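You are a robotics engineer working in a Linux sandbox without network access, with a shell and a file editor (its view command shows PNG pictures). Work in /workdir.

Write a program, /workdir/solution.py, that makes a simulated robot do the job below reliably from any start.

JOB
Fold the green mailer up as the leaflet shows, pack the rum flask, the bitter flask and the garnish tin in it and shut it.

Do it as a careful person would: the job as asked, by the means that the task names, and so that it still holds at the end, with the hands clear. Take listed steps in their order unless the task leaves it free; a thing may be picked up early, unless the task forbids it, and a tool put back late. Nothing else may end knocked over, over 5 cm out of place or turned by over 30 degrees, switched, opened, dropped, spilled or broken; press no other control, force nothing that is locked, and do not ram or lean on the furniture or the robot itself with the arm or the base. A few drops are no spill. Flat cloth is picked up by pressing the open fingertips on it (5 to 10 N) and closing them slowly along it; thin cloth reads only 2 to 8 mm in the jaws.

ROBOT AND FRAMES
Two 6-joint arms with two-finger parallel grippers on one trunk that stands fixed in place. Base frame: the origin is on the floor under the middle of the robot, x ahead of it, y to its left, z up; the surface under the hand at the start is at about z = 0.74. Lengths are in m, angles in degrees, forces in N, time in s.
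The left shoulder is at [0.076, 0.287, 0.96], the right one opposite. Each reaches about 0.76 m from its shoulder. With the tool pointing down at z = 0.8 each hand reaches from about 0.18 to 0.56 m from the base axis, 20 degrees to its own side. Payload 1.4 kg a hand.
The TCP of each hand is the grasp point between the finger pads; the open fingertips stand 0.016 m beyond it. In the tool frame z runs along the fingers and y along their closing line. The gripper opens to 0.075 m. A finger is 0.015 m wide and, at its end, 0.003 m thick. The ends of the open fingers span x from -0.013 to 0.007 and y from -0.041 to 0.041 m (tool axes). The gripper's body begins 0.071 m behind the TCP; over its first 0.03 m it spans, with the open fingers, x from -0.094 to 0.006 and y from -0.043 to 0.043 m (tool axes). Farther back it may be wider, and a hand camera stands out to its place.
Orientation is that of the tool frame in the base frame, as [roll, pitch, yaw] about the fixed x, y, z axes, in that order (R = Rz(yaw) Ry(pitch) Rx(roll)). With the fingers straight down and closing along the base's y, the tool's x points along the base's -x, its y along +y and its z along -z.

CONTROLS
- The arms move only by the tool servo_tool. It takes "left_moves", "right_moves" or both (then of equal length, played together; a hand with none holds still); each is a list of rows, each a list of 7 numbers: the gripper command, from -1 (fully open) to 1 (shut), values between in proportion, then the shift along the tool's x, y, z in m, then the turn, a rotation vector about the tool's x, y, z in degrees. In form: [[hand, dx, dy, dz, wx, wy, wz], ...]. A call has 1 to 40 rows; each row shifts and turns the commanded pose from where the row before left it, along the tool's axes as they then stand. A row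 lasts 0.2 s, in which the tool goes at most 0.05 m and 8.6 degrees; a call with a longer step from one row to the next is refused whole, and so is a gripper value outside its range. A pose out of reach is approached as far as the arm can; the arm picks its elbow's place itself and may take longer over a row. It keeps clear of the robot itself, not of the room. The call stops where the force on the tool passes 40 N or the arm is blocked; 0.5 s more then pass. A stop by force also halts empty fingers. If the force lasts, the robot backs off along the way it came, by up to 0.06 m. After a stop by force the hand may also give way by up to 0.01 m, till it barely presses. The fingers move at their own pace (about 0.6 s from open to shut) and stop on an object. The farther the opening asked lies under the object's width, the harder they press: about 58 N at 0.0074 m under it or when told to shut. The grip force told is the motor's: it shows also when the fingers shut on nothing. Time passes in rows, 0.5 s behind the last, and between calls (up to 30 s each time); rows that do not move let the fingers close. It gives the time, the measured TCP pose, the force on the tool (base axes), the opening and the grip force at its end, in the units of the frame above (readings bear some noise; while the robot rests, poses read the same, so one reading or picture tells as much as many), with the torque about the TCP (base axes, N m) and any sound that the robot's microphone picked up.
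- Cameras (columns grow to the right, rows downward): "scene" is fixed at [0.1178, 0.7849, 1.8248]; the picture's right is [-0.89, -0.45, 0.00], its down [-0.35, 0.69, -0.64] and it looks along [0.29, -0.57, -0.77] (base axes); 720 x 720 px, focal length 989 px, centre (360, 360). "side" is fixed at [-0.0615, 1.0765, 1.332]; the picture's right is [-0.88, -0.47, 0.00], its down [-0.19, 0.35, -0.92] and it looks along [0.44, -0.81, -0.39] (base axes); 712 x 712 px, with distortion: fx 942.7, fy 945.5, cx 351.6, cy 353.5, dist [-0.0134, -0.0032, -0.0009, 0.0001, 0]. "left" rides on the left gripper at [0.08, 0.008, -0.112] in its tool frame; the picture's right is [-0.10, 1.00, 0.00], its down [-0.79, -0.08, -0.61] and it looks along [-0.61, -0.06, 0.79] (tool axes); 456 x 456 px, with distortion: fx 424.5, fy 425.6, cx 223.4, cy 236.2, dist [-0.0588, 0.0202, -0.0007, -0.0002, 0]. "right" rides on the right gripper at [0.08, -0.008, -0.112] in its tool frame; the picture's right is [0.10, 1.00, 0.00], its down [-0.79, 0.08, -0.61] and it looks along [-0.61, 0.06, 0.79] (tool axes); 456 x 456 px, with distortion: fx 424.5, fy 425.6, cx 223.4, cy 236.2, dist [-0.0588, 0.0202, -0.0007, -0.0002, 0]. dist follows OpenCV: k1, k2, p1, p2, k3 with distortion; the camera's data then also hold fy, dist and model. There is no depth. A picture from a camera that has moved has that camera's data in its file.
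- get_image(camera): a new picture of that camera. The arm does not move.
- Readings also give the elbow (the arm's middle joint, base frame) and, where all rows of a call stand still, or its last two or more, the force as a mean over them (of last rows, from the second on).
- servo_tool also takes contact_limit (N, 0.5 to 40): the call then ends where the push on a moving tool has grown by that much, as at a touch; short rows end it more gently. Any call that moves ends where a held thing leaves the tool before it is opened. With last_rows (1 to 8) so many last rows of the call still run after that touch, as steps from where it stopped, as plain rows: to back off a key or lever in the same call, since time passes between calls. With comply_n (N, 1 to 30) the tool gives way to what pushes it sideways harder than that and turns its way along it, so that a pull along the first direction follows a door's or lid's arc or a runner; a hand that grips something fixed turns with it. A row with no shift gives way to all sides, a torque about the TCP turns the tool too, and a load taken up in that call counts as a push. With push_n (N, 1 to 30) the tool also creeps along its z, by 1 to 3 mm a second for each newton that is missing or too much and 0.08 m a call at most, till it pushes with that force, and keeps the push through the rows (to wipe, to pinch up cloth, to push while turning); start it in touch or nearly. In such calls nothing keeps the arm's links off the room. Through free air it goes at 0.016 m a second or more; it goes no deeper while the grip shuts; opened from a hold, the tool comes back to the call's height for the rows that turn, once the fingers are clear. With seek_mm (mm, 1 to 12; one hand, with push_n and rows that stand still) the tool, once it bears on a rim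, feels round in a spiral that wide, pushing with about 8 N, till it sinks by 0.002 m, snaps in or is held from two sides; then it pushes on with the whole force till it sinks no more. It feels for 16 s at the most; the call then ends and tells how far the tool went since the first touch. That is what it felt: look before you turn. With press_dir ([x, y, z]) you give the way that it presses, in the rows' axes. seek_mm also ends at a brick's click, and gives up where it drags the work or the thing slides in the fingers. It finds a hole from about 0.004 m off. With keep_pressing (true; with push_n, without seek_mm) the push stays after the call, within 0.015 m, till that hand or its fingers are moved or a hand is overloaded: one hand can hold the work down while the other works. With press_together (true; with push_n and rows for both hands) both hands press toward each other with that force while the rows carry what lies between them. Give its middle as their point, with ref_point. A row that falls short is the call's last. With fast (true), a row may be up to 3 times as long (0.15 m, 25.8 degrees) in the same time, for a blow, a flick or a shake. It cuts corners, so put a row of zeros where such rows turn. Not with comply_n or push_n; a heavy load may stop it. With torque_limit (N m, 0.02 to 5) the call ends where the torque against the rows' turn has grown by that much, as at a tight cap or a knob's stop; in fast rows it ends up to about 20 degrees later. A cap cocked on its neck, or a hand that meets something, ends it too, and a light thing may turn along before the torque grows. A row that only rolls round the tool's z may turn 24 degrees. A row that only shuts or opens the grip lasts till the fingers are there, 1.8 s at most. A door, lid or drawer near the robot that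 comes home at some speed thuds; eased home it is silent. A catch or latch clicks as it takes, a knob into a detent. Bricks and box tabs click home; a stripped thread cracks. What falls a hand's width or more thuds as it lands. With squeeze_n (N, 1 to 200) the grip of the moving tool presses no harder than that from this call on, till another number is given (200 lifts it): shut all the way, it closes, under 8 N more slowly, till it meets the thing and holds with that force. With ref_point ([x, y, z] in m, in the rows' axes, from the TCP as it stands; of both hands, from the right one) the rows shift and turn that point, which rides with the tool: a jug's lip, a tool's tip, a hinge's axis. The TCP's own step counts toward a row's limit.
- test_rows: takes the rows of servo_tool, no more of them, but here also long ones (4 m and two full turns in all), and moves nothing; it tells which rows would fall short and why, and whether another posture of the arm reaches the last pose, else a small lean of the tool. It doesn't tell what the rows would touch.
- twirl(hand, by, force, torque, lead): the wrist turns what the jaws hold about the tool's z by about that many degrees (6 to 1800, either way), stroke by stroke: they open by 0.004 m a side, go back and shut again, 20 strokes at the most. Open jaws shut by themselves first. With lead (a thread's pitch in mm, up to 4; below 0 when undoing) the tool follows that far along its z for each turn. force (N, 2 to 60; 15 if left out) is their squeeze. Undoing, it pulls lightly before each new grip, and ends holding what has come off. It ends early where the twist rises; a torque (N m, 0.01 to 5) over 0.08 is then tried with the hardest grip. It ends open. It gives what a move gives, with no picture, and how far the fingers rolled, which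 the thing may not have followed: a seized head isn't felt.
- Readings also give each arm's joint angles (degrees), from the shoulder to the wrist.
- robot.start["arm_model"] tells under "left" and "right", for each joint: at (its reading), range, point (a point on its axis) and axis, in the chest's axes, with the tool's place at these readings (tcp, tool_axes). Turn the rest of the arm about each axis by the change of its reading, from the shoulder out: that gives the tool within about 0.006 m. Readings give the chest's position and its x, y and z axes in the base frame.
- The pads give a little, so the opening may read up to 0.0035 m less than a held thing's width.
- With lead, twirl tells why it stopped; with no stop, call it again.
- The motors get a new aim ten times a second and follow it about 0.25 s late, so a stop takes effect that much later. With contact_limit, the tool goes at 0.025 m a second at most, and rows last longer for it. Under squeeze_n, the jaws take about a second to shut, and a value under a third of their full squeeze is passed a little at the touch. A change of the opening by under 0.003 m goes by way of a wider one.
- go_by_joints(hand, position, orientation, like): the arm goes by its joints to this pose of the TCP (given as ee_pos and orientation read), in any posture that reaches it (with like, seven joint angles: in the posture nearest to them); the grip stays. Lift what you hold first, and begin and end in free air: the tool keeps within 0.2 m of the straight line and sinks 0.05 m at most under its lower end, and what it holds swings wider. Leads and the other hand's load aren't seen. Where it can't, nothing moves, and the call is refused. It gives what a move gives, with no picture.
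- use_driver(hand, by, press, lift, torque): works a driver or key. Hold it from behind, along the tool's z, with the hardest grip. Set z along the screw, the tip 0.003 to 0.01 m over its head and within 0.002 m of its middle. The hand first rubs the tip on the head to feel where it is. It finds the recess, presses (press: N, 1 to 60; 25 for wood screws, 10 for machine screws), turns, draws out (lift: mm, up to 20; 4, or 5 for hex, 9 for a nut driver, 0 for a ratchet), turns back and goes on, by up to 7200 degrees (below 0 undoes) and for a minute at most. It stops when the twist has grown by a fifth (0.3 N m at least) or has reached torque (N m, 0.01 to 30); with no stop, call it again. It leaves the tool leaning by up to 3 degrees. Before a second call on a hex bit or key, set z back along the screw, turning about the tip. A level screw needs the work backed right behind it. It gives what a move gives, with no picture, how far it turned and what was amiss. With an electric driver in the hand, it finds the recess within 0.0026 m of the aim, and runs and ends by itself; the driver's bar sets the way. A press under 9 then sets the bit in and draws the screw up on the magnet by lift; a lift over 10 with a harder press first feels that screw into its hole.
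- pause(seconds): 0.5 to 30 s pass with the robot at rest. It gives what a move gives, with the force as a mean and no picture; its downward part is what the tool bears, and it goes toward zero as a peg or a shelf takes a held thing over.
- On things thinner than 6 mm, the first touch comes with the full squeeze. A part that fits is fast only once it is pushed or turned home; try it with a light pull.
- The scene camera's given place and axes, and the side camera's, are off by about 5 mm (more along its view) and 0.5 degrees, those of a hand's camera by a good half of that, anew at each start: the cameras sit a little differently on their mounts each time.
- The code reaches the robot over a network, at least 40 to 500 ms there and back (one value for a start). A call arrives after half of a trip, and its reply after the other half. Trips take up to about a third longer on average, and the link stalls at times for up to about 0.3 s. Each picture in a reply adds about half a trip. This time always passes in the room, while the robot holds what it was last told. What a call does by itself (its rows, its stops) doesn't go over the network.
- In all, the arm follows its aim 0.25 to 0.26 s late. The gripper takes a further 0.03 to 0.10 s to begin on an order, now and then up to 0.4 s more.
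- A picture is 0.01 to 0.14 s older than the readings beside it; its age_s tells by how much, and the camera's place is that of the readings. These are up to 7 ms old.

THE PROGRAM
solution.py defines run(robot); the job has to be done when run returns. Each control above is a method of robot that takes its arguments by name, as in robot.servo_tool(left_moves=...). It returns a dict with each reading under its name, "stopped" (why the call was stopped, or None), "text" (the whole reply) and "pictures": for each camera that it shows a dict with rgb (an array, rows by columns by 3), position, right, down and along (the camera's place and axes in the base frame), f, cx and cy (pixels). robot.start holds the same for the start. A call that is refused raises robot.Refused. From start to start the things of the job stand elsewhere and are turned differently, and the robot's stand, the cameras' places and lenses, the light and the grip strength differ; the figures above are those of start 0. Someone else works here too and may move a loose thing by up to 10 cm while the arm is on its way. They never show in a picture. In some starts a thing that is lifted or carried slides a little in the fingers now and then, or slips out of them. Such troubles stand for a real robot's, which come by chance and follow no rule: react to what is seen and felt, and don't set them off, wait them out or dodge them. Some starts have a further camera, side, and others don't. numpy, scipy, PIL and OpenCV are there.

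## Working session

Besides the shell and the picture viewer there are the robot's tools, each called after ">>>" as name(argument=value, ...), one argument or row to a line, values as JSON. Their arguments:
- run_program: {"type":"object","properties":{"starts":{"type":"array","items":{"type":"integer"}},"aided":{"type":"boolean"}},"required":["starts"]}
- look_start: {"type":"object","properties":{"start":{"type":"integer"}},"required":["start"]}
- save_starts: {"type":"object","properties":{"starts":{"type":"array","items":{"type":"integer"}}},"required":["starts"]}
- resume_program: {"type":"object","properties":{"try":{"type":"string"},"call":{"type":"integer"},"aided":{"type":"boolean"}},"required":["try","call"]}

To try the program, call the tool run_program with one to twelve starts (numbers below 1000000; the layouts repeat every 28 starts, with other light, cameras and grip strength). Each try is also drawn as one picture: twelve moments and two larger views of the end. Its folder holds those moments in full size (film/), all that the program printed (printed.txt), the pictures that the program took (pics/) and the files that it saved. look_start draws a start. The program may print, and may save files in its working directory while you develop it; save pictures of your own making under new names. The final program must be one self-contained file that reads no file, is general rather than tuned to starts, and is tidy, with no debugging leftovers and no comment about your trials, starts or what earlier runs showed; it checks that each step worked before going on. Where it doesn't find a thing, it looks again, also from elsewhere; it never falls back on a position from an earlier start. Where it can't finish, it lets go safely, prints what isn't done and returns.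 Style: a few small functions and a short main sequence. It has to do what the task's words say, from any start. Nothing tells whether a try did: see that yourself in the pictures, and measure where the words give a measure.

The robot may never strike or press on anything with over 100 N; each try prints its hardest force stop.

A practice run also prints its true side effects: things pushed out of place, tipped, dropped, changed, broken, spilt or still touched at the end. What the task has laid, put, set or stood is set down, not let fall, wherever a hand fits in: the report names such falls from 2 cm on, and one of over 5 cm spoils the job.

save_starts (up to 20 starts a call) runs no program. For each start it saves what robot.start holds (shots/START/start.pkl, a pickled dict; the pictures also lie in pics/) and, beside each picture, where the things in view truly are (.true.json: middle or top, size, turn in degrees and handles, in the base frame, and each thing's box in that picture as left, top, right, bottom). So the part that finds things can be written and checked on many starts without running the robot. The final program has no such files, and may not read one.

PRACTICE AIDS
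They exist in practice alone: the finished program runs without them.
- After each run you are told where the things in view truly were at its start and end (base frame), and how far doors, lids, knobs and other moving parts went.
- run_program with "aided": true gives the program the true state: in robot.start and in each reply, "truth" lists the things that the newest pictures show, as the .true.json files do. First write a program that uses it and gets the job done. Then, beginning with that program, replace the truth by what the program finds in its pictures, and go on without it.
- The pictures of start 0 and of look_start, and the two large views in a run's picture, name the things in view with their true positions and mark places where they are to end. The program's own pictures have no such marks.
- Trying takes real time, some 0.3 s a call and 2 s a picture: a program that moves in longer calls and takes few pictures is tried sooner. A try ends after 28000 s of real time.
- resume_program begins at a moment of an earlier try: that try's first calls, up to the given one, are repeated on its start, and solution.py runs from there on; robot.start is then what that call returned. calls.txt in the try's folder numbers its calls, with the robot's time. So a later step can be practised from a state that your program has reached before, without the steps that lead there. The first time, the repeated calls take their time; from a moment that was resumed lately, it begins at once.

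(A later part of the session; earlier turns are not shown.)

```bash
cd /workdir; cat dev/core.py dev/hold.py
```

```text
import re
from collections import namedtuple
from contextlib import suppress
from itertools import product
import numpy as np
from model import *
TIP = np.array([0.002, 0, 0.016])
OTHER = {"left": "right", "right": "left"}
FINGER = np.array([(x, y, z) for z, xs, ys in ((18, (-7, 8), (-1, 6)), (-46, (-91, 8), (-1, 23)), (-66, (-91, 8), (-1, 23)))
                   for x in xs for y in ys])
HAND_PARTS = [((-96, 9), (-62, 62), (-62, -80)), ((-78, -10), (-34, 34), (-75, -200)), ((-14, 100), (-24, 24), (-102, -138))]
LINKS = {1: ((-45, 45), (-50, 50), (-40, 300)), 2: ((-45, 285), (-50, 50), (-40, 100)), 3: ((-35, 95), (-42, 42), (-110, 35))}


def hand_parts(T, width):
    """The corners of convex pieces that enclose a hand at T."""
    pieces = [(FINGER + Y * width / 2) * (1, s, 1) for s in (1, -1)] + [list(product(*box)) for box in HAND_PARTS]
    return [apply(T, np.array(corners) / 1000) for corners in pieces]


def arm_parts(hand, T, width):
    links = chain(hand, joints(hand, T))
    return hand_parts(T, width) + [apply(links[i], np.array(list(product(*box))) / 1000) for i, box in LINKS.items()]


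def lowest(T):
    return np.vstack(hand_parts(T, 40))[:, 2].min()


def clearance(T, points):
    """Millimetres between the hand at T and the nearest of the points."""
    hull = np.sort(HAND_PARTS + [((-10, 8), (-45, 45), (-20, 18)), ((-91, 8), (-60, 60), (-66, -20))])
    p = apply(inv(T), points)[:, None] * 1000
    return norm(np.maximum(np.maximum(hull[..., 0] - p, p - hull[..., 1]), 0), axis=2).min()


def room(hand, *spots):
    """The least that is left to a joint's limit (degrees), to the trunk or to the table (mm) at these spots."""
    body = np.vstack([part for spot in spots for part in hand_parts(spot.pose, 0)[2:]])
    return min(1000 * np.maximum(body[:, 0] - 0.16, body[:, 2] - 0.853).min(), 1000 * (body[:, 2].min() - TABLE),
               *(margin(hand, spot.pose) for spot in spots))


def attitude(right, back, camera):
    """A hand that points down with its camera toward that bearing, then leans to the box's right and back."""
    return rot(X, -back) @ rot(Y, right) @ rot(Z, camera) @ np.diag([1.0, -1, -1])


Spot = namedtuple("Spot", "pose width load", defaults=(np.zeros(6),))
STIFFNESS = np.array([260, 320, 260, 23, 14, 12.0])


def hand_at(B, tip, angles, width=0.0, finger=None, push=(0, 0, 0)):
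    """The hand with its fingertips, or the one toward `finger`, at tip (mm, box frame B), pushing so many N."""
    R = attitude(*angles)
    side = 0 if finger is None else np.sign(R[:, 1] @ finger)
    arm = R @ (TIP + Y * side * width / 2000)
    load = np.r_[B[:3, :3] @ push, B[:3, :3] @ np.cross(arm, push)]
    return Spot(B @ frame(np.asarray(tip) / 1000 - arm, R), width, load)


def on_panel(name, folds, x, y, under=0.0):
    """Where the flat blank's point (x, y) lies at these folds; `under` mm off the middle, to its underside."""
    return apply(panel_frames(folds)[name], (x, y, -under))


def eased(hand, T, slack=2.0):
    """Pose T, tilted about the fingertips by as little as it takes to bring it within the arm's reach."""
    tip = apply(T, TIP)
    turns = [frame(tip, rot(k * a, 1.5)) @ frame(-tip) for a in (X, Y, Z) for k in (1, -1)]
    for _ in range(25):
        if margin(hand, T) >= slack:
            break
        T = max((turn @ T for turn in turns), key=lambda U: margin(hand, U))
    return T


class Trouble(Exception):
    """A step cannot be done."""


class Bump(Trouble):
    """A move ended early: the hand met something or lost what it held."""


class Arms:
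    """Both arms: keeps the commanded poses and corrects them by the measured errors of the arms' roots and joints."""

    def __init__(self, robot):
        self.robot, self.last, self.clicks = robot, robot.start, 0
        self.root, self.offsets = {h: np.eye(4) for h in SIDE}, {h: np.zeros(6) for h in SIDE}
        self.aim = {h: self.reading(h) for h in SIDE}
        self.spot = {h: Spot(self.aim[h], 0) for h in SIDE}
        self.grip = {h: min(75.0, self.width(h)) if self.last[h + "_finger_force"] < 5 else 0.0 for h in SIDE}

    def reading(self, hand):
        R = Rotation.from_euler("xyz", self.last[hand + "_orientation"], degrees=True).as_matrix()
        return frame(self.last[hand + "_ee_pos"], R)

    def width(self, hand):
        return self.last[hand + "_gripper_width"] * 1000

    def to_aim(self, hand, T, load=np.zeros(6)):
        T = eased(hand, inv(self.root[hand]) @ T)
        if margin(hand, T) < 0:
            raise Trouble("the %s arm cannot reach %s" % (hand, T[:3, 3].round(2)))
        q = joints(hand, T)
        give = np.degrees(jacobian(hand, q, T[:3, 3]).T @ load / STIFFNESS)
        return eased(hand, forward(hand, q - self.offsets[hand] - flex(hand, q) + give), 0.5)

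    def from_aim(self, hand, T):
        q = joints(hand, T)
        return self.root[hand] @ forward(hand, q + self.offsets[hand] + flex(hand, q))

    def pose(self, hand):
        return self.from_aim(hand, self.reading(hand))

    def tip(self, hand, B):
        return apply(np.linalg.inv(B) @ self.pose(hand), TIP) * 1000

    def rows_to(self, hand, spot, step, turn):
        """The rows of a straight move to the spot, at most step mm and turn degrees each."""
        T, R = self.to_aim(hand, spot.pose, spot.load), self.aim[hand][:3, :3]
        d, w = T[:3, 3] - self.aim[hand][:3, 3], turn_of(R.T @ T[:3, :3])
        n, rows = 1 + int(max(norm(d) * 1000 / step, norm(w) / turn)), []
        for opening in np.linspace(self.grip[hand], spot.width, n + 1)[1:]:
            rows.append([float(v) for v in (np.clip(1 - opening / 37.5, -1, 1), *(R.T @ d / n), *(w / n))])
            R = R @ Rotation.from_rotvec(w / n, degrees=True).as_matrix()
        self.aim[hand], self.grip[hand], self.spot[hand] = T, spot.width, spot
        return rows

    def take_stock(self, *hands):
        """Sets the commanded poses, which are unknown after a move that fell short, to where the hands are."""
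        for hand in hands:
            self.aim[hand], told = self.reading(hand), self.last
            with suppress(self.robot.Refused):
                self.last = self.robot.go_by_joints(hand=hand, position=told[hand + "_ee_pos"],
                                                    orientation=told[hand + "_orientation"], like=told[hand + "_joint angles"])

    def go(self, hand, *spots, step=30, turn=8.0, settle=0, **options):
        """Takes the hand through the spots and rests for `settle` rows. Card may slide in fingers that are not shut."""
        shut, other = self.grip[hand] == 0 and not any(spot.width for spot in spots), OTHER[hand]
        rows = [(k, row) for k, spot in enumerate(spots) for row in self.rows_to(hand, spot, step, turn)]
        rows += [(len(spots) - 1, rows[-1][1][:1] + [0.0] * 6)] * settle
        goal, short = self.aim[hand], False
        for i in range(0, len(rows), 40):
            self.last = self.robot.servo_tool(**{hand + "_moves": [row for _, row in rows[i:i + 40]]}, **options)
            self.clicks += self.last["text"].count("click")
            short, stopped = short or "short by" in self.last["text"], self.last["stopped"]
            if stopped:
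                self.take_stock(*SIDE)
                if shut or "left the tool" not in stopped:
                    raise Bump(stopped)
                if self.spot[other].load.any():
                    self.go(other, self.spot[other], step=8)
                number = re.search(r"row (\d+)", stopped)
                k = rows[min(i + int(number[1]) - 1, len(rows) - 1) if number else i][0]
                self.grip[hand] = spots[k].width
                return self.go(hand, *spots[k:], step=step, turn=turn, settle=settle, **options)
        if short:
            self.take_stock(hand)
            if norm(gap(goal, self.aim[hand])[3:]) > 10:
                raise Bump("an arm fell short of its aim")

    def jaws(self, hand, width, rows=3, **options):
        self.go(hand, self.spot[hand]._replace(width=width), settle=rows, **options)
from eyes import *

BACK_PLACE = frame((0.42, 0.21, TABLE))
LAST_PLACE = frame((0.38, 0.16, TABLE), rot(Z, -60))
HAND, NAME = {-1: "left", 1: "right"}, {-1: "left ", 1: "right "}
Hold = namedtuple("Hold", "hand x side camera")
HOLDS = [Hold(hand, x, lean * np.cos(np.radians(camera)), camera)
         for hand, x, lean, camera in product(SIDE, (-35, 35), range(-20, 31, 10), (180, 0))]


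def goods_edge(A, x):
    """How far to the left the goods reach on the near side of x."""
    outline = corners(((-23, 23), (-44, 0, 44), (0,)))
    return max([-1] + [p[1] for name, I in A.goods.items() for p in apply(middle(name, I), outline) if p[0] < x])


def side_place(A, s):
    """Where side s is worked on: as near to that side's arm as the goods leave room for the flat walls."""
    place = (0.4, np.clip(goods_edge(A, 0.56) + 0.29, 0.21, 0.255)) if s > 0 else (0.41, 0.16)
    return frame((*place, TABLE), rot(Z, -90))


def mirrored(s, angles):
    """Hand angles given for the box's right side, for side s."""
    right, back, camera = angles
    return (right, back, camera) if s > 0 else (-right, back, -180 - camera)


def at(B, s, tip, angles, width=0.0, finger=None, push=0):
    """hand_at for side s (1: right, -1: left), given as for the right side, pushing down so many N."""
    m = np.array([s, 1, 1])
    return hand_at(B, m * tip, mirrored(s, angles), width, None if finger is None else m * finger, -Z * push)


def backed(spot, mm):
    """The hand drawn back along its fingers."""
    return Spot(spot.pose @ frame(-Z * mm / 1000), spot.width)


def shifted(spot, B, mm):
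    return Spot(frame(B[:3, :3] @ mm / 1000) @ spot.pose, spot.width)


def raised(spot, mm):
    return shifted(spot, np.eye(4), Z * mm)


def closed(spot, width=0):
    return spot._replace(width=width)


def between(keys, t):
    """The row of keys {t: values} at t."""
    ts = sorted(keys)
    return np.array([np.interp(t, ts, column) for column in np.array([keys[k] for k in ts], float).T])


def about(point, axis, deg):
    p = np.asarray(point) / 1000
    return frame(p, rot(axis, deg)) @ frame(-p)


def comfort(hold, *spots):
    return min(10, room(hold.hand, *spots)) - abs(hold.side) / 10 - 3 * (hold.hand == "right")


def confirm(A, *loose):
    """Looks again before a hand goes in; a mailer that lies elsewhere now calls for a new approach."""
    before = A.B
    A.look(*loose)
    if not near(before, A.B):
        raise Bump("the mailer has moved")


def near(B, goal):
    return (abs(gap(B, goal)) < (4, 4, 4, 12, 12, 12)).all()


def nip(B, hold, fold, depth, spare=0, push=0):
    """The hand astride the front wall at that fold: its edge on the outer finger, the inner fingertip on its face."""
    width = (depth * np.cos(np.radians(fold)) + CARD) / np.sin(np.radians(fold))
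    edge = on_panel("front", {"front": fold}, hold.x, -119.4, CARD / 2)
    return hand_at(B, edge - (0, spare / 2, depth), (hold.side, 0, hold.camera), min(75, width + spare), -Y, -Z * push)


def bite(fold):
    return min(26, 63 * np.sin(np.radians(fold)) - 4)


def upright(B, hold, depth=22, push=0):
    tip = on_panel("front", {"front": 88}, hold.x, depth - 119.4)
    return hand_at(B, tip, (hold.side, -2, hold.camera), push=-Z * push)


def pinch(A, hold, force):
    """Takes the creased front wall between the fingers, stands it up and presses the base on the table with it."""
    hand, fold = hold.hand, A.folds["front"]
    A.travel(hand, raised(nip(A.B, hold, fold, bite(fold), 22), 55))
    confirm(A, "front")
    fold = min(A.folds["front"], 88)
    astride = lambda a, spare, push=0: nip(A.B, hold, a, bite(fold), spare, push)
    A.go(hand, raised(astride(fold, 22), 30))
    A.go(hand, astride(fold, 22), step=12, settle=1)
    A.go(hand, *[astride(fold, spare) for spare in (15, 8, 2)], settle=1, squeeze_n=24)
    if fold < 56:
        A.go(hand, *[astride(a, -1, 8) for a in np.arange(fold, 58, 2)], step=4)
    way = [astride(a, -1, 8) for a in np.arange(max(fold, 60), 85, 4)]
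    A.go(hand, *way, closed(astride(88, -1, 8)), step=4, settle=4, squeeze_n=200)
    if not 1.2 < A.width(hand) < 5:
        raise Bump("the front wall is not between the fingers")
    A.hold, A.folds["front"] = hold, 88
    for _ in range(4):
        z = A.tip(hand, A.B)[2]
        A.go(hand, upright(A.B, hold, 64.3 - z, 14), step=8, settle=1)
        if A.tip(hand, A.B)[2] > z - 3:
            break
    A.go(hand, upright(A.B, hold, 64.3 - z, force), step=8)
    A.look()


def release(A):
    """Opens any hand that holds the front wall, giving way as the wall springs back."""
    if not A.hold:
        return
    x, _, z = A.tip(A.hold.hand, A.B)
    hold, depth, rest = A.hold._replace(x=x), max(8, 64 - z), 85 if A.folds["right outer"] > 45 else 48
    way = [nip(A.B, hold, a, depth, 1) for a in np.arange(88, rest, -8)]
    A.go(hold.hand, *way, nip(A.B, hold, rest, depth, 24), step=8, settle=2)
    A.go(hold.hand, raised(A.spot[hold.hand], 65))
    A.hold, A.folds["front"] = None, rest
    A.look("front")


def route(A, goal):
    """Places that take the mailer to the goal in a bow that keeps it off the robot, the goods and the far side."""
    outline, turn = rims(np.eye(4), A.folds)[0][::4], gap(A.B, goal)[2]
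    goods = np.array([I[:2, 3] for I in A.goods.values()] + [(0, 0)])

    def trespass(way):
        points = np.vstack([apply(B, outline) for B in way])[:, :2]
        deep = np.c_[0.18 - points[:, 0], points[:, 0] - 0.68, 0.09 - norm(points[:, None] - goods, axis=2)]
        return (np.maximum(deep, 0) ** 2).sum() + 0.02 * (np.diff([B[:2, 3] for B in way], axis=0) ** 2).sum()
    return min(([frame(A.B[:3, 3] + (goal - A.B)[:3, 3] * t + np.r_[bow, 0] * np.sin(np.pi * t), rot(Z, turn * t) @ A.B[:3, :3])
                 for t in np.linspace(0, 1, 13)] for bow in product((-0.09, -0.06, -0.03, 0, 0.03, 0.06), (0, 0.04, 0.08))),
               key=trespass)


def leg(hold, way):
    """As much of the way as that hold's arm can go, with room to let go of the wall."""
    for i, B in enumerate(way):
        if room(hold.hand, upright(B, hold), nip(B, hold, 40, 22, 24), raised(upright(B, hold), 50)) < 2.5:
            return way[:i]
    return way


def bring(A, goal):
    """Slides the mailer to the goal by its front wall, with a new hold wherever an arm's reach ends."""
    for _ in range(6):
        if near(A.B, goal):
            return
        if not A.hold:
            way = route(A, goal)
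            hold = max(HOLDS, key=lambda hold: (len(leg(hold, way)), comfort(hold, *[upright(B, hold) for B in way[::4]])))
            park(A, OTHER[hold.hand])
            pinch(A, hold, 3)
        hand, way = A.hold.hand, leg(A.hold, route(A, goal)) or [A.B]
        park(A, OTHER[hand])
        grasp, A.B = inv(A.B) @ A.pose(hand), way[-1]
        A.go(hand, *[raised(Spot(B @ grasp, 0), 4) for B in way], Spot(A.B @ grasp, 0), step=15, turn=6, settle=1)
        release(A)
    raise Trouble("the mailer cannot be brought into reach")


def steady(A, place, s, force):
    """Has the mailer at that place, held down on the table by its front wall with the hand of side s."""
    bring(A, place)
    hold = Hold(HAND[s], 45 * s, 30 * s, 90 * s - 90)
    if A.hold != hold:
        release(A)
        park(A, *SIDE)
        pinch(A, hold, force)


def slide(A, mm):
    """Slides the held mailer to its right, and holds it down again."""
    if mm:
        hand, held = A.hold.hand, A.spot[A.hold.hand]
        goal = shifted(held, A.B, X * mm)._replace(load=held.load)
        A.go(hand, raised(held, 4), raised(goal, 4), goal, step=12, settle=1)
        A.B = A.B @ frame(X * mm / 1000)


def pin(A, hand, spot):
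    """Presses the shut fingertips on the card; spot(z, push) gives the hand's place."""
    A.go(hand, spot(14, 0))
    A.go(hand, spot(0, 0), step=5, settle=1)
    A.go(hand, spot(CARD, 20), step=8, settle=1)


def unpin(A, hand):
    A.go(hand, raised(A.spot[hand], 0), step=10)
    A.go(hand, raised(A.spot[hand], 45))
```

```bash
cd /workdir; cat dev/eyes.py dev/pack.py dev/main.py dev/goods.py
```

```text
from goods import *

FLAT = dict.fromkeys(PANELS, 0.0)
WIDE, NARROW = (40, 40, 30, 20, 12, 8, 5, 3, 3, 3), (16, 12, 8, 5, 3, 3)
ROOM = {"left": ((0.16, -0.14, 0.795), (0.62, 0.58, 2)), "right": ((0.16, -0.39, 0.795), (0.62, 0.31, 2))}
PARKS = {"left": [(bearing, 0.27, 20) for bearing in (45, 60, 75, 90)], "right": [(7, 0.24, 30)]}
JOINT_PLAY = np.array([0.08, 0.07, 0.05, 0.15, 0.15, 0.15])
ARM_ERRORS = [0.8, 0.6, 0.6, 3, 3, 3] + [0.3, 0.3, 0.3, 3, 3, 3] + [15, 6, 4]


class Bench(Arms):
    """The arms, their cameras, and what is known of the mailer: its place B and its fold angles."""

    def __init__(self, robot):
        super().__init__(robot)
        pictures = robot.start["pictures"]
        self.told_mount = {h: inv(self.reading(h)) @ camera_pose(pictures[h]) for h in SIDE}
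        self.mount, self.scene = dict(self.told_mount), camera_pose(pictures["scene"])
        self.lens = {h: make_view(pictures[h], self.mount[h], hand_parts(np.eye(4), 75), None) for h in SIDE}
        self.lens["scene"] = make_view(pictures["scene"], self.scene, [], None)
        self.B, self.folds = frame((0.45, 0.1, TABLE)), dict(FLAT)
        self.hold, self.goods, self.eyes, self.packed = None, {}, {}, []

    def travel(self, hand, goal, **options):
        """Goes through free air to the goal by the joints, without dipping, and in a bow where the mailer is in the way."""
        ends = [self.from_aim(hand, T) for T in (self.aim[hand], self.to_aim(hand, goal.pose))]
        a, b = [joints(hand, inv(self.root[hand]) @ T) for T in ends]
        shares = np.linspace(0, 1, 2 + int(abs(b - a).max() / 5))[1:-1]
        poses = [self.root[hand] @ forward(hand, a + (b - a) * t) for t in shares]
        floors = np.interp(shares, (0, 1), [lowest(T) for T in ends])
        outline, width = rims(self.B, self.folds)[0][::3], min(self.grip[hand], goal.width)

        def way(bow):
            return [Spot(frame(Z * max(0, floor - lowest(T)) + np.multiply(bow, np.sin(np.pi * t))) @ T, width)
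                    for T, floor, t in zip(poses, floors, shares)]

        def risk(bow):
            return 300 * norm(bow) + sum(max(0, 25 - clearance(s.pose, outline), 12 - 3 * room(hand, s)) ** 2 for s in way(bow))
        bow = min(product((0, -0.03, -0.06, -0.1), (0,), (0, 0.04, 0.08)), key=risk)
        self.go(hand, *way(bow), goal, step=48, turn=8.4, **options)

    def view(self, camera, noise):
        picture = self.robot.get_image(camera=camera)["pictures"][camera]
        hands, pose = {h: self.pose(h) for h in SIDE}, self.scene
        if camera in SIDE:
            hands[camera] = self.from_aim(camera, camera_pose(picture) @ inv(self.told_mount[camera]))
            pose = hands[camera] @ self.mount[camera]
        return make_view(picture, pose, [p for h in SIDE for p in arm_parts(h, hands[h], self.width(h))], noise)

    def sees(self, hand, T, outline):
        """How many points of the mailer's silhouette the hand's camera would see from pose T."""
        return in_sight(self.lens[hand]._replace(pose=T @ self.mount[hand]), outline)

    def look(self, *loose):
        """Measures anew where the mailer lies and how far the folds named stand up."""
        outline = rims(self.B, self.folds)[0]
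        if self.folds["back"] > 15:
            loose = sorted({*loose, "back", "lid"})
        views = [self.view("scene", (0.1, 1.5))] + [self.view(h, (0.5, 2) if self.spot[h].load.any() else (0.2, 1))
                                                    for h in SIDE if self.sees(h, self.pose(h), outline) > 25]
        slack = {"place": 8, "yaw": 3, **{name: 12 if name in loose else 1.5 for name in self.folds if name != "base"}}
        seen = fit(views, self.B, self.folds, slack, NARROW)
        if seen.share < 0.6:
            tries = [fit(views, B, self.folds, slack, WIDE) for B in (self.B, search(views[0], self.B, self.folds, 180))]
            seen = max(seen, *tries, key=lambda f: cover(views, f.B, f.folds))
        for name in loose:
            others = [{**seen.folds, name: a} for a in range(-45, 130, 12)]
            folds = max(others, key=lambda f: cover(views, seen.B, f) - abs(f[name] - seen.folds[name]) / 100)
            if cover(views, seen.B, folds) > cover(views, seen.B, seen.folds) + 4:
                seen = fit(views, seen.B, folds, slack, NARROW)
        self.seen = seen  #D
        if seen.share < 0.4:
            raise Bump("the mailer is not clearly in view")
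        self.B = seen.B
        self.folds.update({name: seen.folds[name] for name in loose})


def park(A, *hands):
    """Takes these hands aside, to where their cameras and the scene camera together see most of the mailer."""
    def aside(hand, bearing, radius, lean):
        place = (0.06, 0.3 * SIDE[hand], 0.94) + radius * rot(Z, bearing) @ X
        x, y, _ = apply(A.B, 0.04 * Y) - place
        heading = np.clip(np.degrees(np.arctan2(y, x)), bearing - 112, bearing + 112)
        return eased(hand, frame(place, rot(Z, heading) @ attitude(-lean, 0, 180)), 4)
    outline = rims(A.B, A.folds)[0]
    for hand in hands:
        T = max((aside(hand, *numbers) for numbers in PARKS[hand]),
                key=lambda T: A.sees(hand, T, outline) + 1.3 * in_sight(masked(A.lens["scene"], arm_parts(hand, T, 75)), outline))
        if norm(gap(T, A.spot[hand].pose)) > 8:
            A.travel(hand, Spot(T, 75))


def viewpoints(A, hand, B, count=12):
    """Poses in postures as unlike as can be, from which that hand's camera sees much of the blank's outline."""
    away = unit([*(B[:2, 3] - (0.06, 0.3 * SIDE[hand])), 0])
    outline, poses = rims(B, FLAT)[0], []
    for *angles, height, short in product(range(-45, 46, 15), range(-40, 31, 14), range(-190, 11, 50), (0.1, 0.2), (0, 0.12)):
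        R = rot(Z, np.degrees(np.arctan2(-away[0], away[1]))) @ attitude(*angles)
        sight, eye = R @ (-0.5, 0, 0.87), R @ (0.08, 0, -0.112)
        T = frame(apply(B, 0.05 * Y) - short * away - eye + sight * (height + eye[2]) / sight[2], R)
        if sight[2] < -0.6 and margin(hand, T) > 6:
            corners, (low, high) = np.vstack(hand_parts(T, 75)), ROOM[hand]
            if ((low < corners) & (corners < high)).all() and A.sees(hand, T, outline) > 110:
                poses.append(T)
    qs = np.array([joints(hand, T) for T in poses]).reshape(-1, 6)
    apart, chosen = norm((qs[:, None] - qs) * (2, 2, 2, 1, 1, 0.5), axis=2), [0][:len(poses)]
    while len(chosen) < min(count, len(poses)):
        chosen.append(apart[chosen].min(0).argmax())
    return [poses[i] for i in sorted(chosen, key=lambda i: qs[i, 5])]


def find_blank(A):
    """Finds the flat blank in the scene picture, clearing the view with the left arm if need be."""
    for bearing in (None, 90, -50):
        if bearing:
            A.travel("left", Spot(frame((0.06, 0.3, 0.97), rot(Z, bearing)) @ frame(0.27 * X, attitude(0, 0, 180)), 75))
        view = A.view("scene", (0.5, 5))
        seen = fit([view], search(view, A.B, FLAT, 180), FLAT, {"place": 30, "yaw": 5}, WIDE)
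        if seen.share > 0.85 and seen.count > 200:
            A.B = seen.B
            return seen
    raise Trouble("the flat mailer is not in view")


def survey(A, hand, B):
    """Looks at the blank from many sides; gives the joint readings, where the camera truly was, and the weights."""
    shots = []
    for T in viewpoints(A, hand, B):
        A.travel(hand, Spot(T, 75), settle=3)
        view = A.view(hand, (9, 30))
        seen = fit([view], B, FLAT, {"place": 0.01, "yaw": 0.01}, WIDE)
        q, eye = joints(hand, view.pose @ inv(A.mount[hand])), seen.poses[0]
        if seen.share > 0.85 and seen.count > 60:
            J = jacobian(hand, q, eye[:3, 3]) * JOINT_PLAY
            J = np.vstack([eye[:3, :3].T @ J[3:], eye[:3, :3].T @ np.radians(J[:3]) * 1000])
            weights = np.linalg.cholesky(inv(inv(seen.information) / 4 + J @ J.T)).T
            shots.append((hand, q, inv(B) @ eye, weights))
    park(A, hand)
    return shots


def adjust(A, B, shots):
    """Fits the blank's place, the trunk's lean and each arm's joint offsets, camera mount and root to the shots."""
    def errors(x):
        A.B = B @ nudge(np.r_[0, 0, x[:3], 0])
        trunk = frame(0.96 * Z) @ nudge(np.r_[x[3], x[4] - 0.83, 0, 0, 0, 0]) @ frame(-0.96 * Z)
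        for h, y in zip(SIDE, x[5:].reshape(2, 15)):
            A.offsets[h], A.mount[h], A.root[h] = y[:6], A.told_mount[h] @ nudge(y[6:12]), trunk @ frame(y[12:] / 1000)
        misses = [weights @ gap(A.B @ eye, A.root[h] @ forward(h, q + A.offsets[h]) @ A.mount[h]) for h, q, eye, weights in shots]
        return np.r_[np.ravel(misses), x / np.r_[1, 25, 25, 0.3, 0.3, ARM_ERRORS, ARM_ERRORS]]
    x = least_squares(errors, least_squares(errors, np.zeros(35), max_nfev=8).x, loss="soft_l1", f_scale=2, max_nfev=8).x
    print('adjust', x[:5].round(1), x[5:20].round(1), x[20:].round(1), 'rms', errors(x).std().round(2))  #D
    return np.median(abs(errors(x)))


def calibrate(A):
    """Measures the arms' and the cameras' errors against the flat blank, which must lie still meanwhile."""
    A.take_stock(*SIDE)
    start = A.pose("right")
    A.go("right", Spot(frame(Y * max(0, -0.35 - start[1, 3])) @ start, 75), step=48)
    park(A, "right")
    for _ in range(3):
        before = find_blank(A)
        shots = [survey(A, h, before.B) for h in SIDE]
        view = A.view("scene", (0.02, 0.2))._replace(pose=before.poses[0])
        after = fit([view], before.B, FLAT, {"place": 30, "yaw": 5}, WIDE)
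        print('moved', gap(before.B, after.B).round(1), round(after.share, 2), after.count, [len(s) for s in shots])  #D
        if after.share > 0.8 and norm(gap(before.B, after.B) * (4, 4, 4, 1, 1, 1)) < 4 and min(map(len, shots)) >= 5:
            if adjust(A, before.B, sum(shots, [])) < 1.5:
                A.scene = A.B @ inv(before.B) @ before.poses[0]
                return True
    raise Trouble("the cameras could not be matched with the arms")
from fold import *

SHOULDER = np.array([0.06, -0.3, 0])


def grip_on(F, tip, width=0, tilt=0):
    """The right hand astride a good that lies along y of frame F, rolled by tilt and raised to make up for it."""
    tip = np.add(tip, Z * width / 2 * np.sin(np.radians(abs(tilt))))
    return hand_at(F @ about(tip, Y, tilt), tip, (0, -36, -90), width)


def best_grasp(name, I):
    """From which end and with which tilt the good at I is best taken; None where it is out of reach."""
    options = [(middle(name, I) @ frame(R=rot(Z, turn)), tilt) for turn in (0, 180) for tilt in (0, -6, 6, -12, 12)]
    rooms = [room("right", grip_on(F, (0, 4, 4), 64, tilt), grip_on(F, (0, 4, 25), 64, tilt)) for F, tilt in options]
    best = max(range(len(options)), key=lambda i: min(6, rooms[i]) - abs(options[i][1]) / 20)
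    return options[best] if rooms[best] > 1 else None


def locate(A, names):
    """Finds these goods in the scene picture or, failing that, with the right hand's camera from a few places."""
    missing = list(names)
    for place in (None, (0.3, -0.05), (0.3, -0.3), (0.42, -0.05), (0.42, -0.3), (0.2, -0.3)):
        if place:
            A.travel("right", Spot(frame((*place, 0.97), rot(Z, -100) @ attitude(0, 15, -90)), 75), settle=2)
        for view in [A.view("scene", None)] + [A.view("right", None)] * bool(place):
            for name in list(missing):
                I = spot_good(view, GOODS[name], (0.55, -0.15, BOARD), 0.38)
                if I is not None:
                    A.goods[name], A.eyes[name] = I, view.pose[:3, 3]
                    missing.remove(name)
        if not missing:
            return True
    raise Trouble("the %s is not in view" % missing[0])


def sunk(I, eye):
    """Where a good sighted from eye as if on the board would be if it lay on the table."""
    ray = I[:3, 3] + 0.02 * Z - eye
    return frame(ray * (TABLE - BOARD) / ray[2]) @ I


def look_closely(A, name):
    """The good's place as the right hand's camera sees it, on the floor at which that agrees with the first sight."""
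    view, first = A.view("right", None), A.goods[name]
    I = spot_good(view, GOODS[name], first[:3, 3], 0.05, 0.5)
    if I is not None:
        I, first = min((I, first), (sunk(I, view.pose[:3, 3]), sunk(first, A.eyes[name])), key=lambda pair: norm(gap(*pair)[3:]))
        if norm(gap(first, I)[3:]) < 20:
            return I
    raise Bump("the %s has moved" % name)


def pull(A, name):
    """Hooks the fingers behind a good that lies too far to be grasped, and draws it nearer."""
    I, width = middle(name, A.goods[name]), GOODS[name].width
    F = max((I @ frame(R=rot(Z, turn)) for turn in (90, -90)), key=lambda F: F[:3, 1] @ (I[:3, 3] - SHOULDER))
    far = 25 + next((d for d in range(10, 160, 10) if best_grasp(name, frame(-F[:3, 1] * d / 1000) @ A.goods[name])), 60)
    hook = lambda y, z, lean, camera: hand_at(F, (0, width / 2 + y, z), (0, -lean, camera))
    angles = max(product(range(30, 71, 5), (0, -180)), key=lambda a: min(3, room("right", hook(22, 8, *a))) - a[0] / 50)
    A.travel("right", hook(10, 55, *angles))
    A.go("right", hook(22, 35, *angles), hook(22, 8, *angles), step=12, settle=1)
    A.go("right", hook(-far, 8, *angles), step=8, settle=1)
    A.go("right", hook(12 - far, 10, *angles), hook(12 - far, 80, *angles), step=20)


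def fetch(A, name):
    """Picks the good up, and gives the tilt at which it is held."""
    width, (F, tilt) = GOODS[name].width, best_grasp(name, A.goods[name])
    A.travel("right", backed(grip_on(F, (0, 4, 20), 75, tilt), 70), settle=2)
    F, tilt = best_grasp(name, look_closely(A, name)) or (F, tilt)
    A.go("right", grip_on(F, (0, -10, 35), width + 22, tilt))
    A.go("right", grip_on(F, (0, 4, 4), width + 22, tilt), step=10, settle=1)
    A.go("right", closed(grip_on(F, (0, 4, 4), width, tilt)), settle=6, squeeze_n=40)
    A.go("right", grip_on(F, (0, 0, 30), 0, tilt), grip_on(F, (0, -20, 60), 0, tilt), step=20)
    if abs(A.width("right") + 1 - width) > 4:
        raise Bump("the %s is not in the hand" % name)


def stow(A, name):
    """Sets the held good down in the box: the first two along the sides, the last between them."""
    width = GOODS[name].width
    x = (-1, 1, 0)[len(A.packed)] * (76 - width / 2)
    tilt = -15 * np.sign(x)
    over = lambda share, y, z, opening=0: closed(grip_on(A.B, (x * share, y, z), width, tilt * share ** 2), opening)
    A.travel("right", grip_on(A.B, (200, -20, 95)))
    A.go("right", over(0.5, 0, 95), over(0.85, 5, 55), over(1, 8, 22), step=25)
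    A.go("right", over(1, 8, 4 + CARD), step=6, settle=1)
    if abs(A.width("right") + 1 - width) > 4:
        raise Bump("the %s has slipped from the hand" % name)
    A.jaws("right", width + 4)
    A.packed.append(name)
    del A.goods[name]
    A.go("right", over(0.9, 5, 40, width + 4), over(0.5, -5, 95, width + 7), grip_on(A.B, (200, -20, 100), width + 7))


def pack(A):
    """Packs the goods in their order, but leaves any that lie too far for a grasp till the way to them is clear."""
    release(A)
    bring(A, LAST_PLACE)
    park(A, *SIDE)
    for _ in range(8):
        left = [name for name in GOODS if name not in A.packed]
        if not left:
            return True
        locate(A, left)
        within = [name for name in left if best_grasp(name, A.goods[name])]
        if within:
            confirm(A)
            fetch(A, within[0])
            stow(A, within[0])
        else:
            pull(A, min(left, key=lambda name: norm(A.goods[name][:3, 3] - SHOULDER)))
        park(A, "right")
    return False
from pack import *

JOBS = [("measure the arms against the flat mailer", calibrate), ("find the goods", locate, GOODS),
        ("crease the front wall", ratchet, "front"), ("crease the tuck flap", ratchet, "flap"),
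        ("raise the back wall", raise_back), ("stand the back wall up", overbend_back)]
for side in (1, -1):
    JOBS += [("fold the %sback ear in" % NAME[side], fold_ear, side, "back"),
             ("fold the %sfront ear in" % NAME[side], fold_ear, side, "front"),
             ("straighten the back wall", stand_back, side), ("roll the %swall" % NAME[side], roll_side, side)]
JOBS += [("pack the goods", pack), ("fold the right wing", fold_wing, 1), ("fold the left wing", fold_wing, -1),
         ("fold the tuck flap", crease_flap), ("shut the lid", shut)]


def get_clear(A):
    """Lets go of everything and draws both hands back from the work."""
    A.hold = None
    for hand in SIDE:
        here = Spot(A.pose(hand), min(75, A.width(hand) + 20))
        with suppress(Trouble):
            A.go(hand, here, settle=3, squeeze_n=200)
            A.go(hand, backed(here, 50), raised(backed(here, 50), 40), step=15)


def persist(A, job, step, *args):
    """Repeats a step till it reports success; after a mishap the hands first get clear."""
    for _ in range(5):
        try:
            if step(A, *args):
                return
        except Bump as bump:
            print("While trying to %s: %s." % (job, bump))
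            get_clear(A)
            park(A, *SIDE)
            A.look(*[name for name in ("front", "back", "lid", "flap") if A.folds[name]])
    raise Trouble("could not " + job)


def run(robot):
    A, jobs = Bench(robot), list(JOBS)
    try:
        while jobs:
            persist(A, *jobs[0])
            del jobs[0]
    except (Trouble, robot.Refused) as trouble:
        get_clear(A)
        print("Stopped: %s. Not done: %s." % (trouble, "; ".join(job[0] for job in jobs)))
    else:
        print("The mailer is folded, packed and shut.")
from vision import *

BOARD, WOOD = 0.75, (185, 145, 90)
Good = namedtuple("Good", "width cap place likeness parts")
BODY, LABEL = ((-20, 20), (-33, 33), (2, 19)), ((-15, 15), (-18, 18), (20, 20))
GOODS = {"rum flask": Good(42, 20, -55, 0.35, [((70, 27, 10), BODY), ((34, 36, 32), LABEL)]),
         "bitter flask": Good(42, 20, 55, 0.6, [((172, 34, 14), BODY), ((46, 58, 36), LABEL)]),
         "garnish tin": Good(48, 0, 0, 0.6, [((205, 168, 24), ((-23, 23), (-42, 42), (1, 18)))])}


def tones(rgb):
    """Brightness, redness and yellowness, on scales that a change of light only shifts."""
    return np.log(np.float32(rgb) + 12) @ np.float32([(0, 2, 0), (0.5, -2, 1.2), (0, 0, -1.2)])


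def corners(box):
    return np.array(list(product(*box))) / 1000


def middle(name, I):
    return I @ frame(Y * GOODS[name].cap / 2000)


def match(view, good, I, reach, cell, yaws):
    """How well (1 at best) and where the good's likeness fits the view, within reach of I and at these turns."""
    top, eye, n, half = I[:3, 3] + 0.02 * Z, view.pose[:3, 3], int(0.064 / cell), int(reach / cell)
    seen, clear = (top_view(view, image, top, half + n, cell) for image in (tones(view.rgb), view.clear))
    seen = (seen - np.median(seen[clear >= clear.max()], axis=0)) * clear[..., None]
    found = []
    for yaw in yaws:
        turned, likeness = I @ frame(R=rot(Z, yaw)), np.full((2 * n + 1, 2 * n + 1, 3), WOOD, np.uint8)
        for colour, box in good.parts:
            rays = apply(turned, corners(box)) - eye
            shadow = (eye + rays * (top[2] - eye[2]) / rays[:, 2:] - top)[:, :2] / cell + n
            cv2.fillConvexPoly(likeness, cv2.convexHull(np.int32(np.round(shadow * 8))), colour, shift=3)
        around = cv2.dilate(np.float32((likeness != WOOD).any(2)), np.ones((3, 3)), iterations=round(0.008 / cell))
        likeness = cv2.GaussianBlur(tones(likeness) - tones(WOOD), (0, 0), 0.7)
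        misfit = cv2.matchTemplate((seen ** 2).sum(2), around, cv2.TM_CCORR) - 2 * cv2.matchTemplate(seen, likeness, cv2.TM_CCORR)
        _, best, _, spot = cv2.minMaxLoc(-misfit / (likeness ** 2).sum())
        found.append((best, frame([*(np.array(spot) - half) * cell, 0]) @ turned))
    return max(found, key=lambda f: f[0])


def yellowness(view, I):
    """How yellow the view is where a flask at I would have its cap."""
    points = apply(I, corners((range(-6, 7, 3), range(41, 54, 3), (14,))))
    pixels = np.float32(project(view.K, view.pose, points))[None]
    return cv2.remap(tones(view.rgb)[..., 2], pixels, None, cv2.INTER_LINEAR).mean()


def spot_good(view, good, near, reach, doubt=1.0):
    """The frame of the good's body, +y toward any cap, on the level of `near` and within reach of it; or None."""
    I = match(view, good, frame(near), reach, 0.004, range(0, 180, 15))[1]
    I = match(view, good, I, 0.012, 0.002, range(-16, 17, 4))[1]
    score, I = match(view, good, I, 0.004, 0.001, range(-3, 4))
    print('spot', good.place, round(score, 2), I[:3, 3].round(3), round(yellowness(view, I) - yellowness(view, I @ frame(R=rot(Z, 180))), 2))  #D
    return max(I, I @ frame(R=rot(Z, 180)), key=lambda F: yellowness(view, F)) if score > good.likeness * doubt else None
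```

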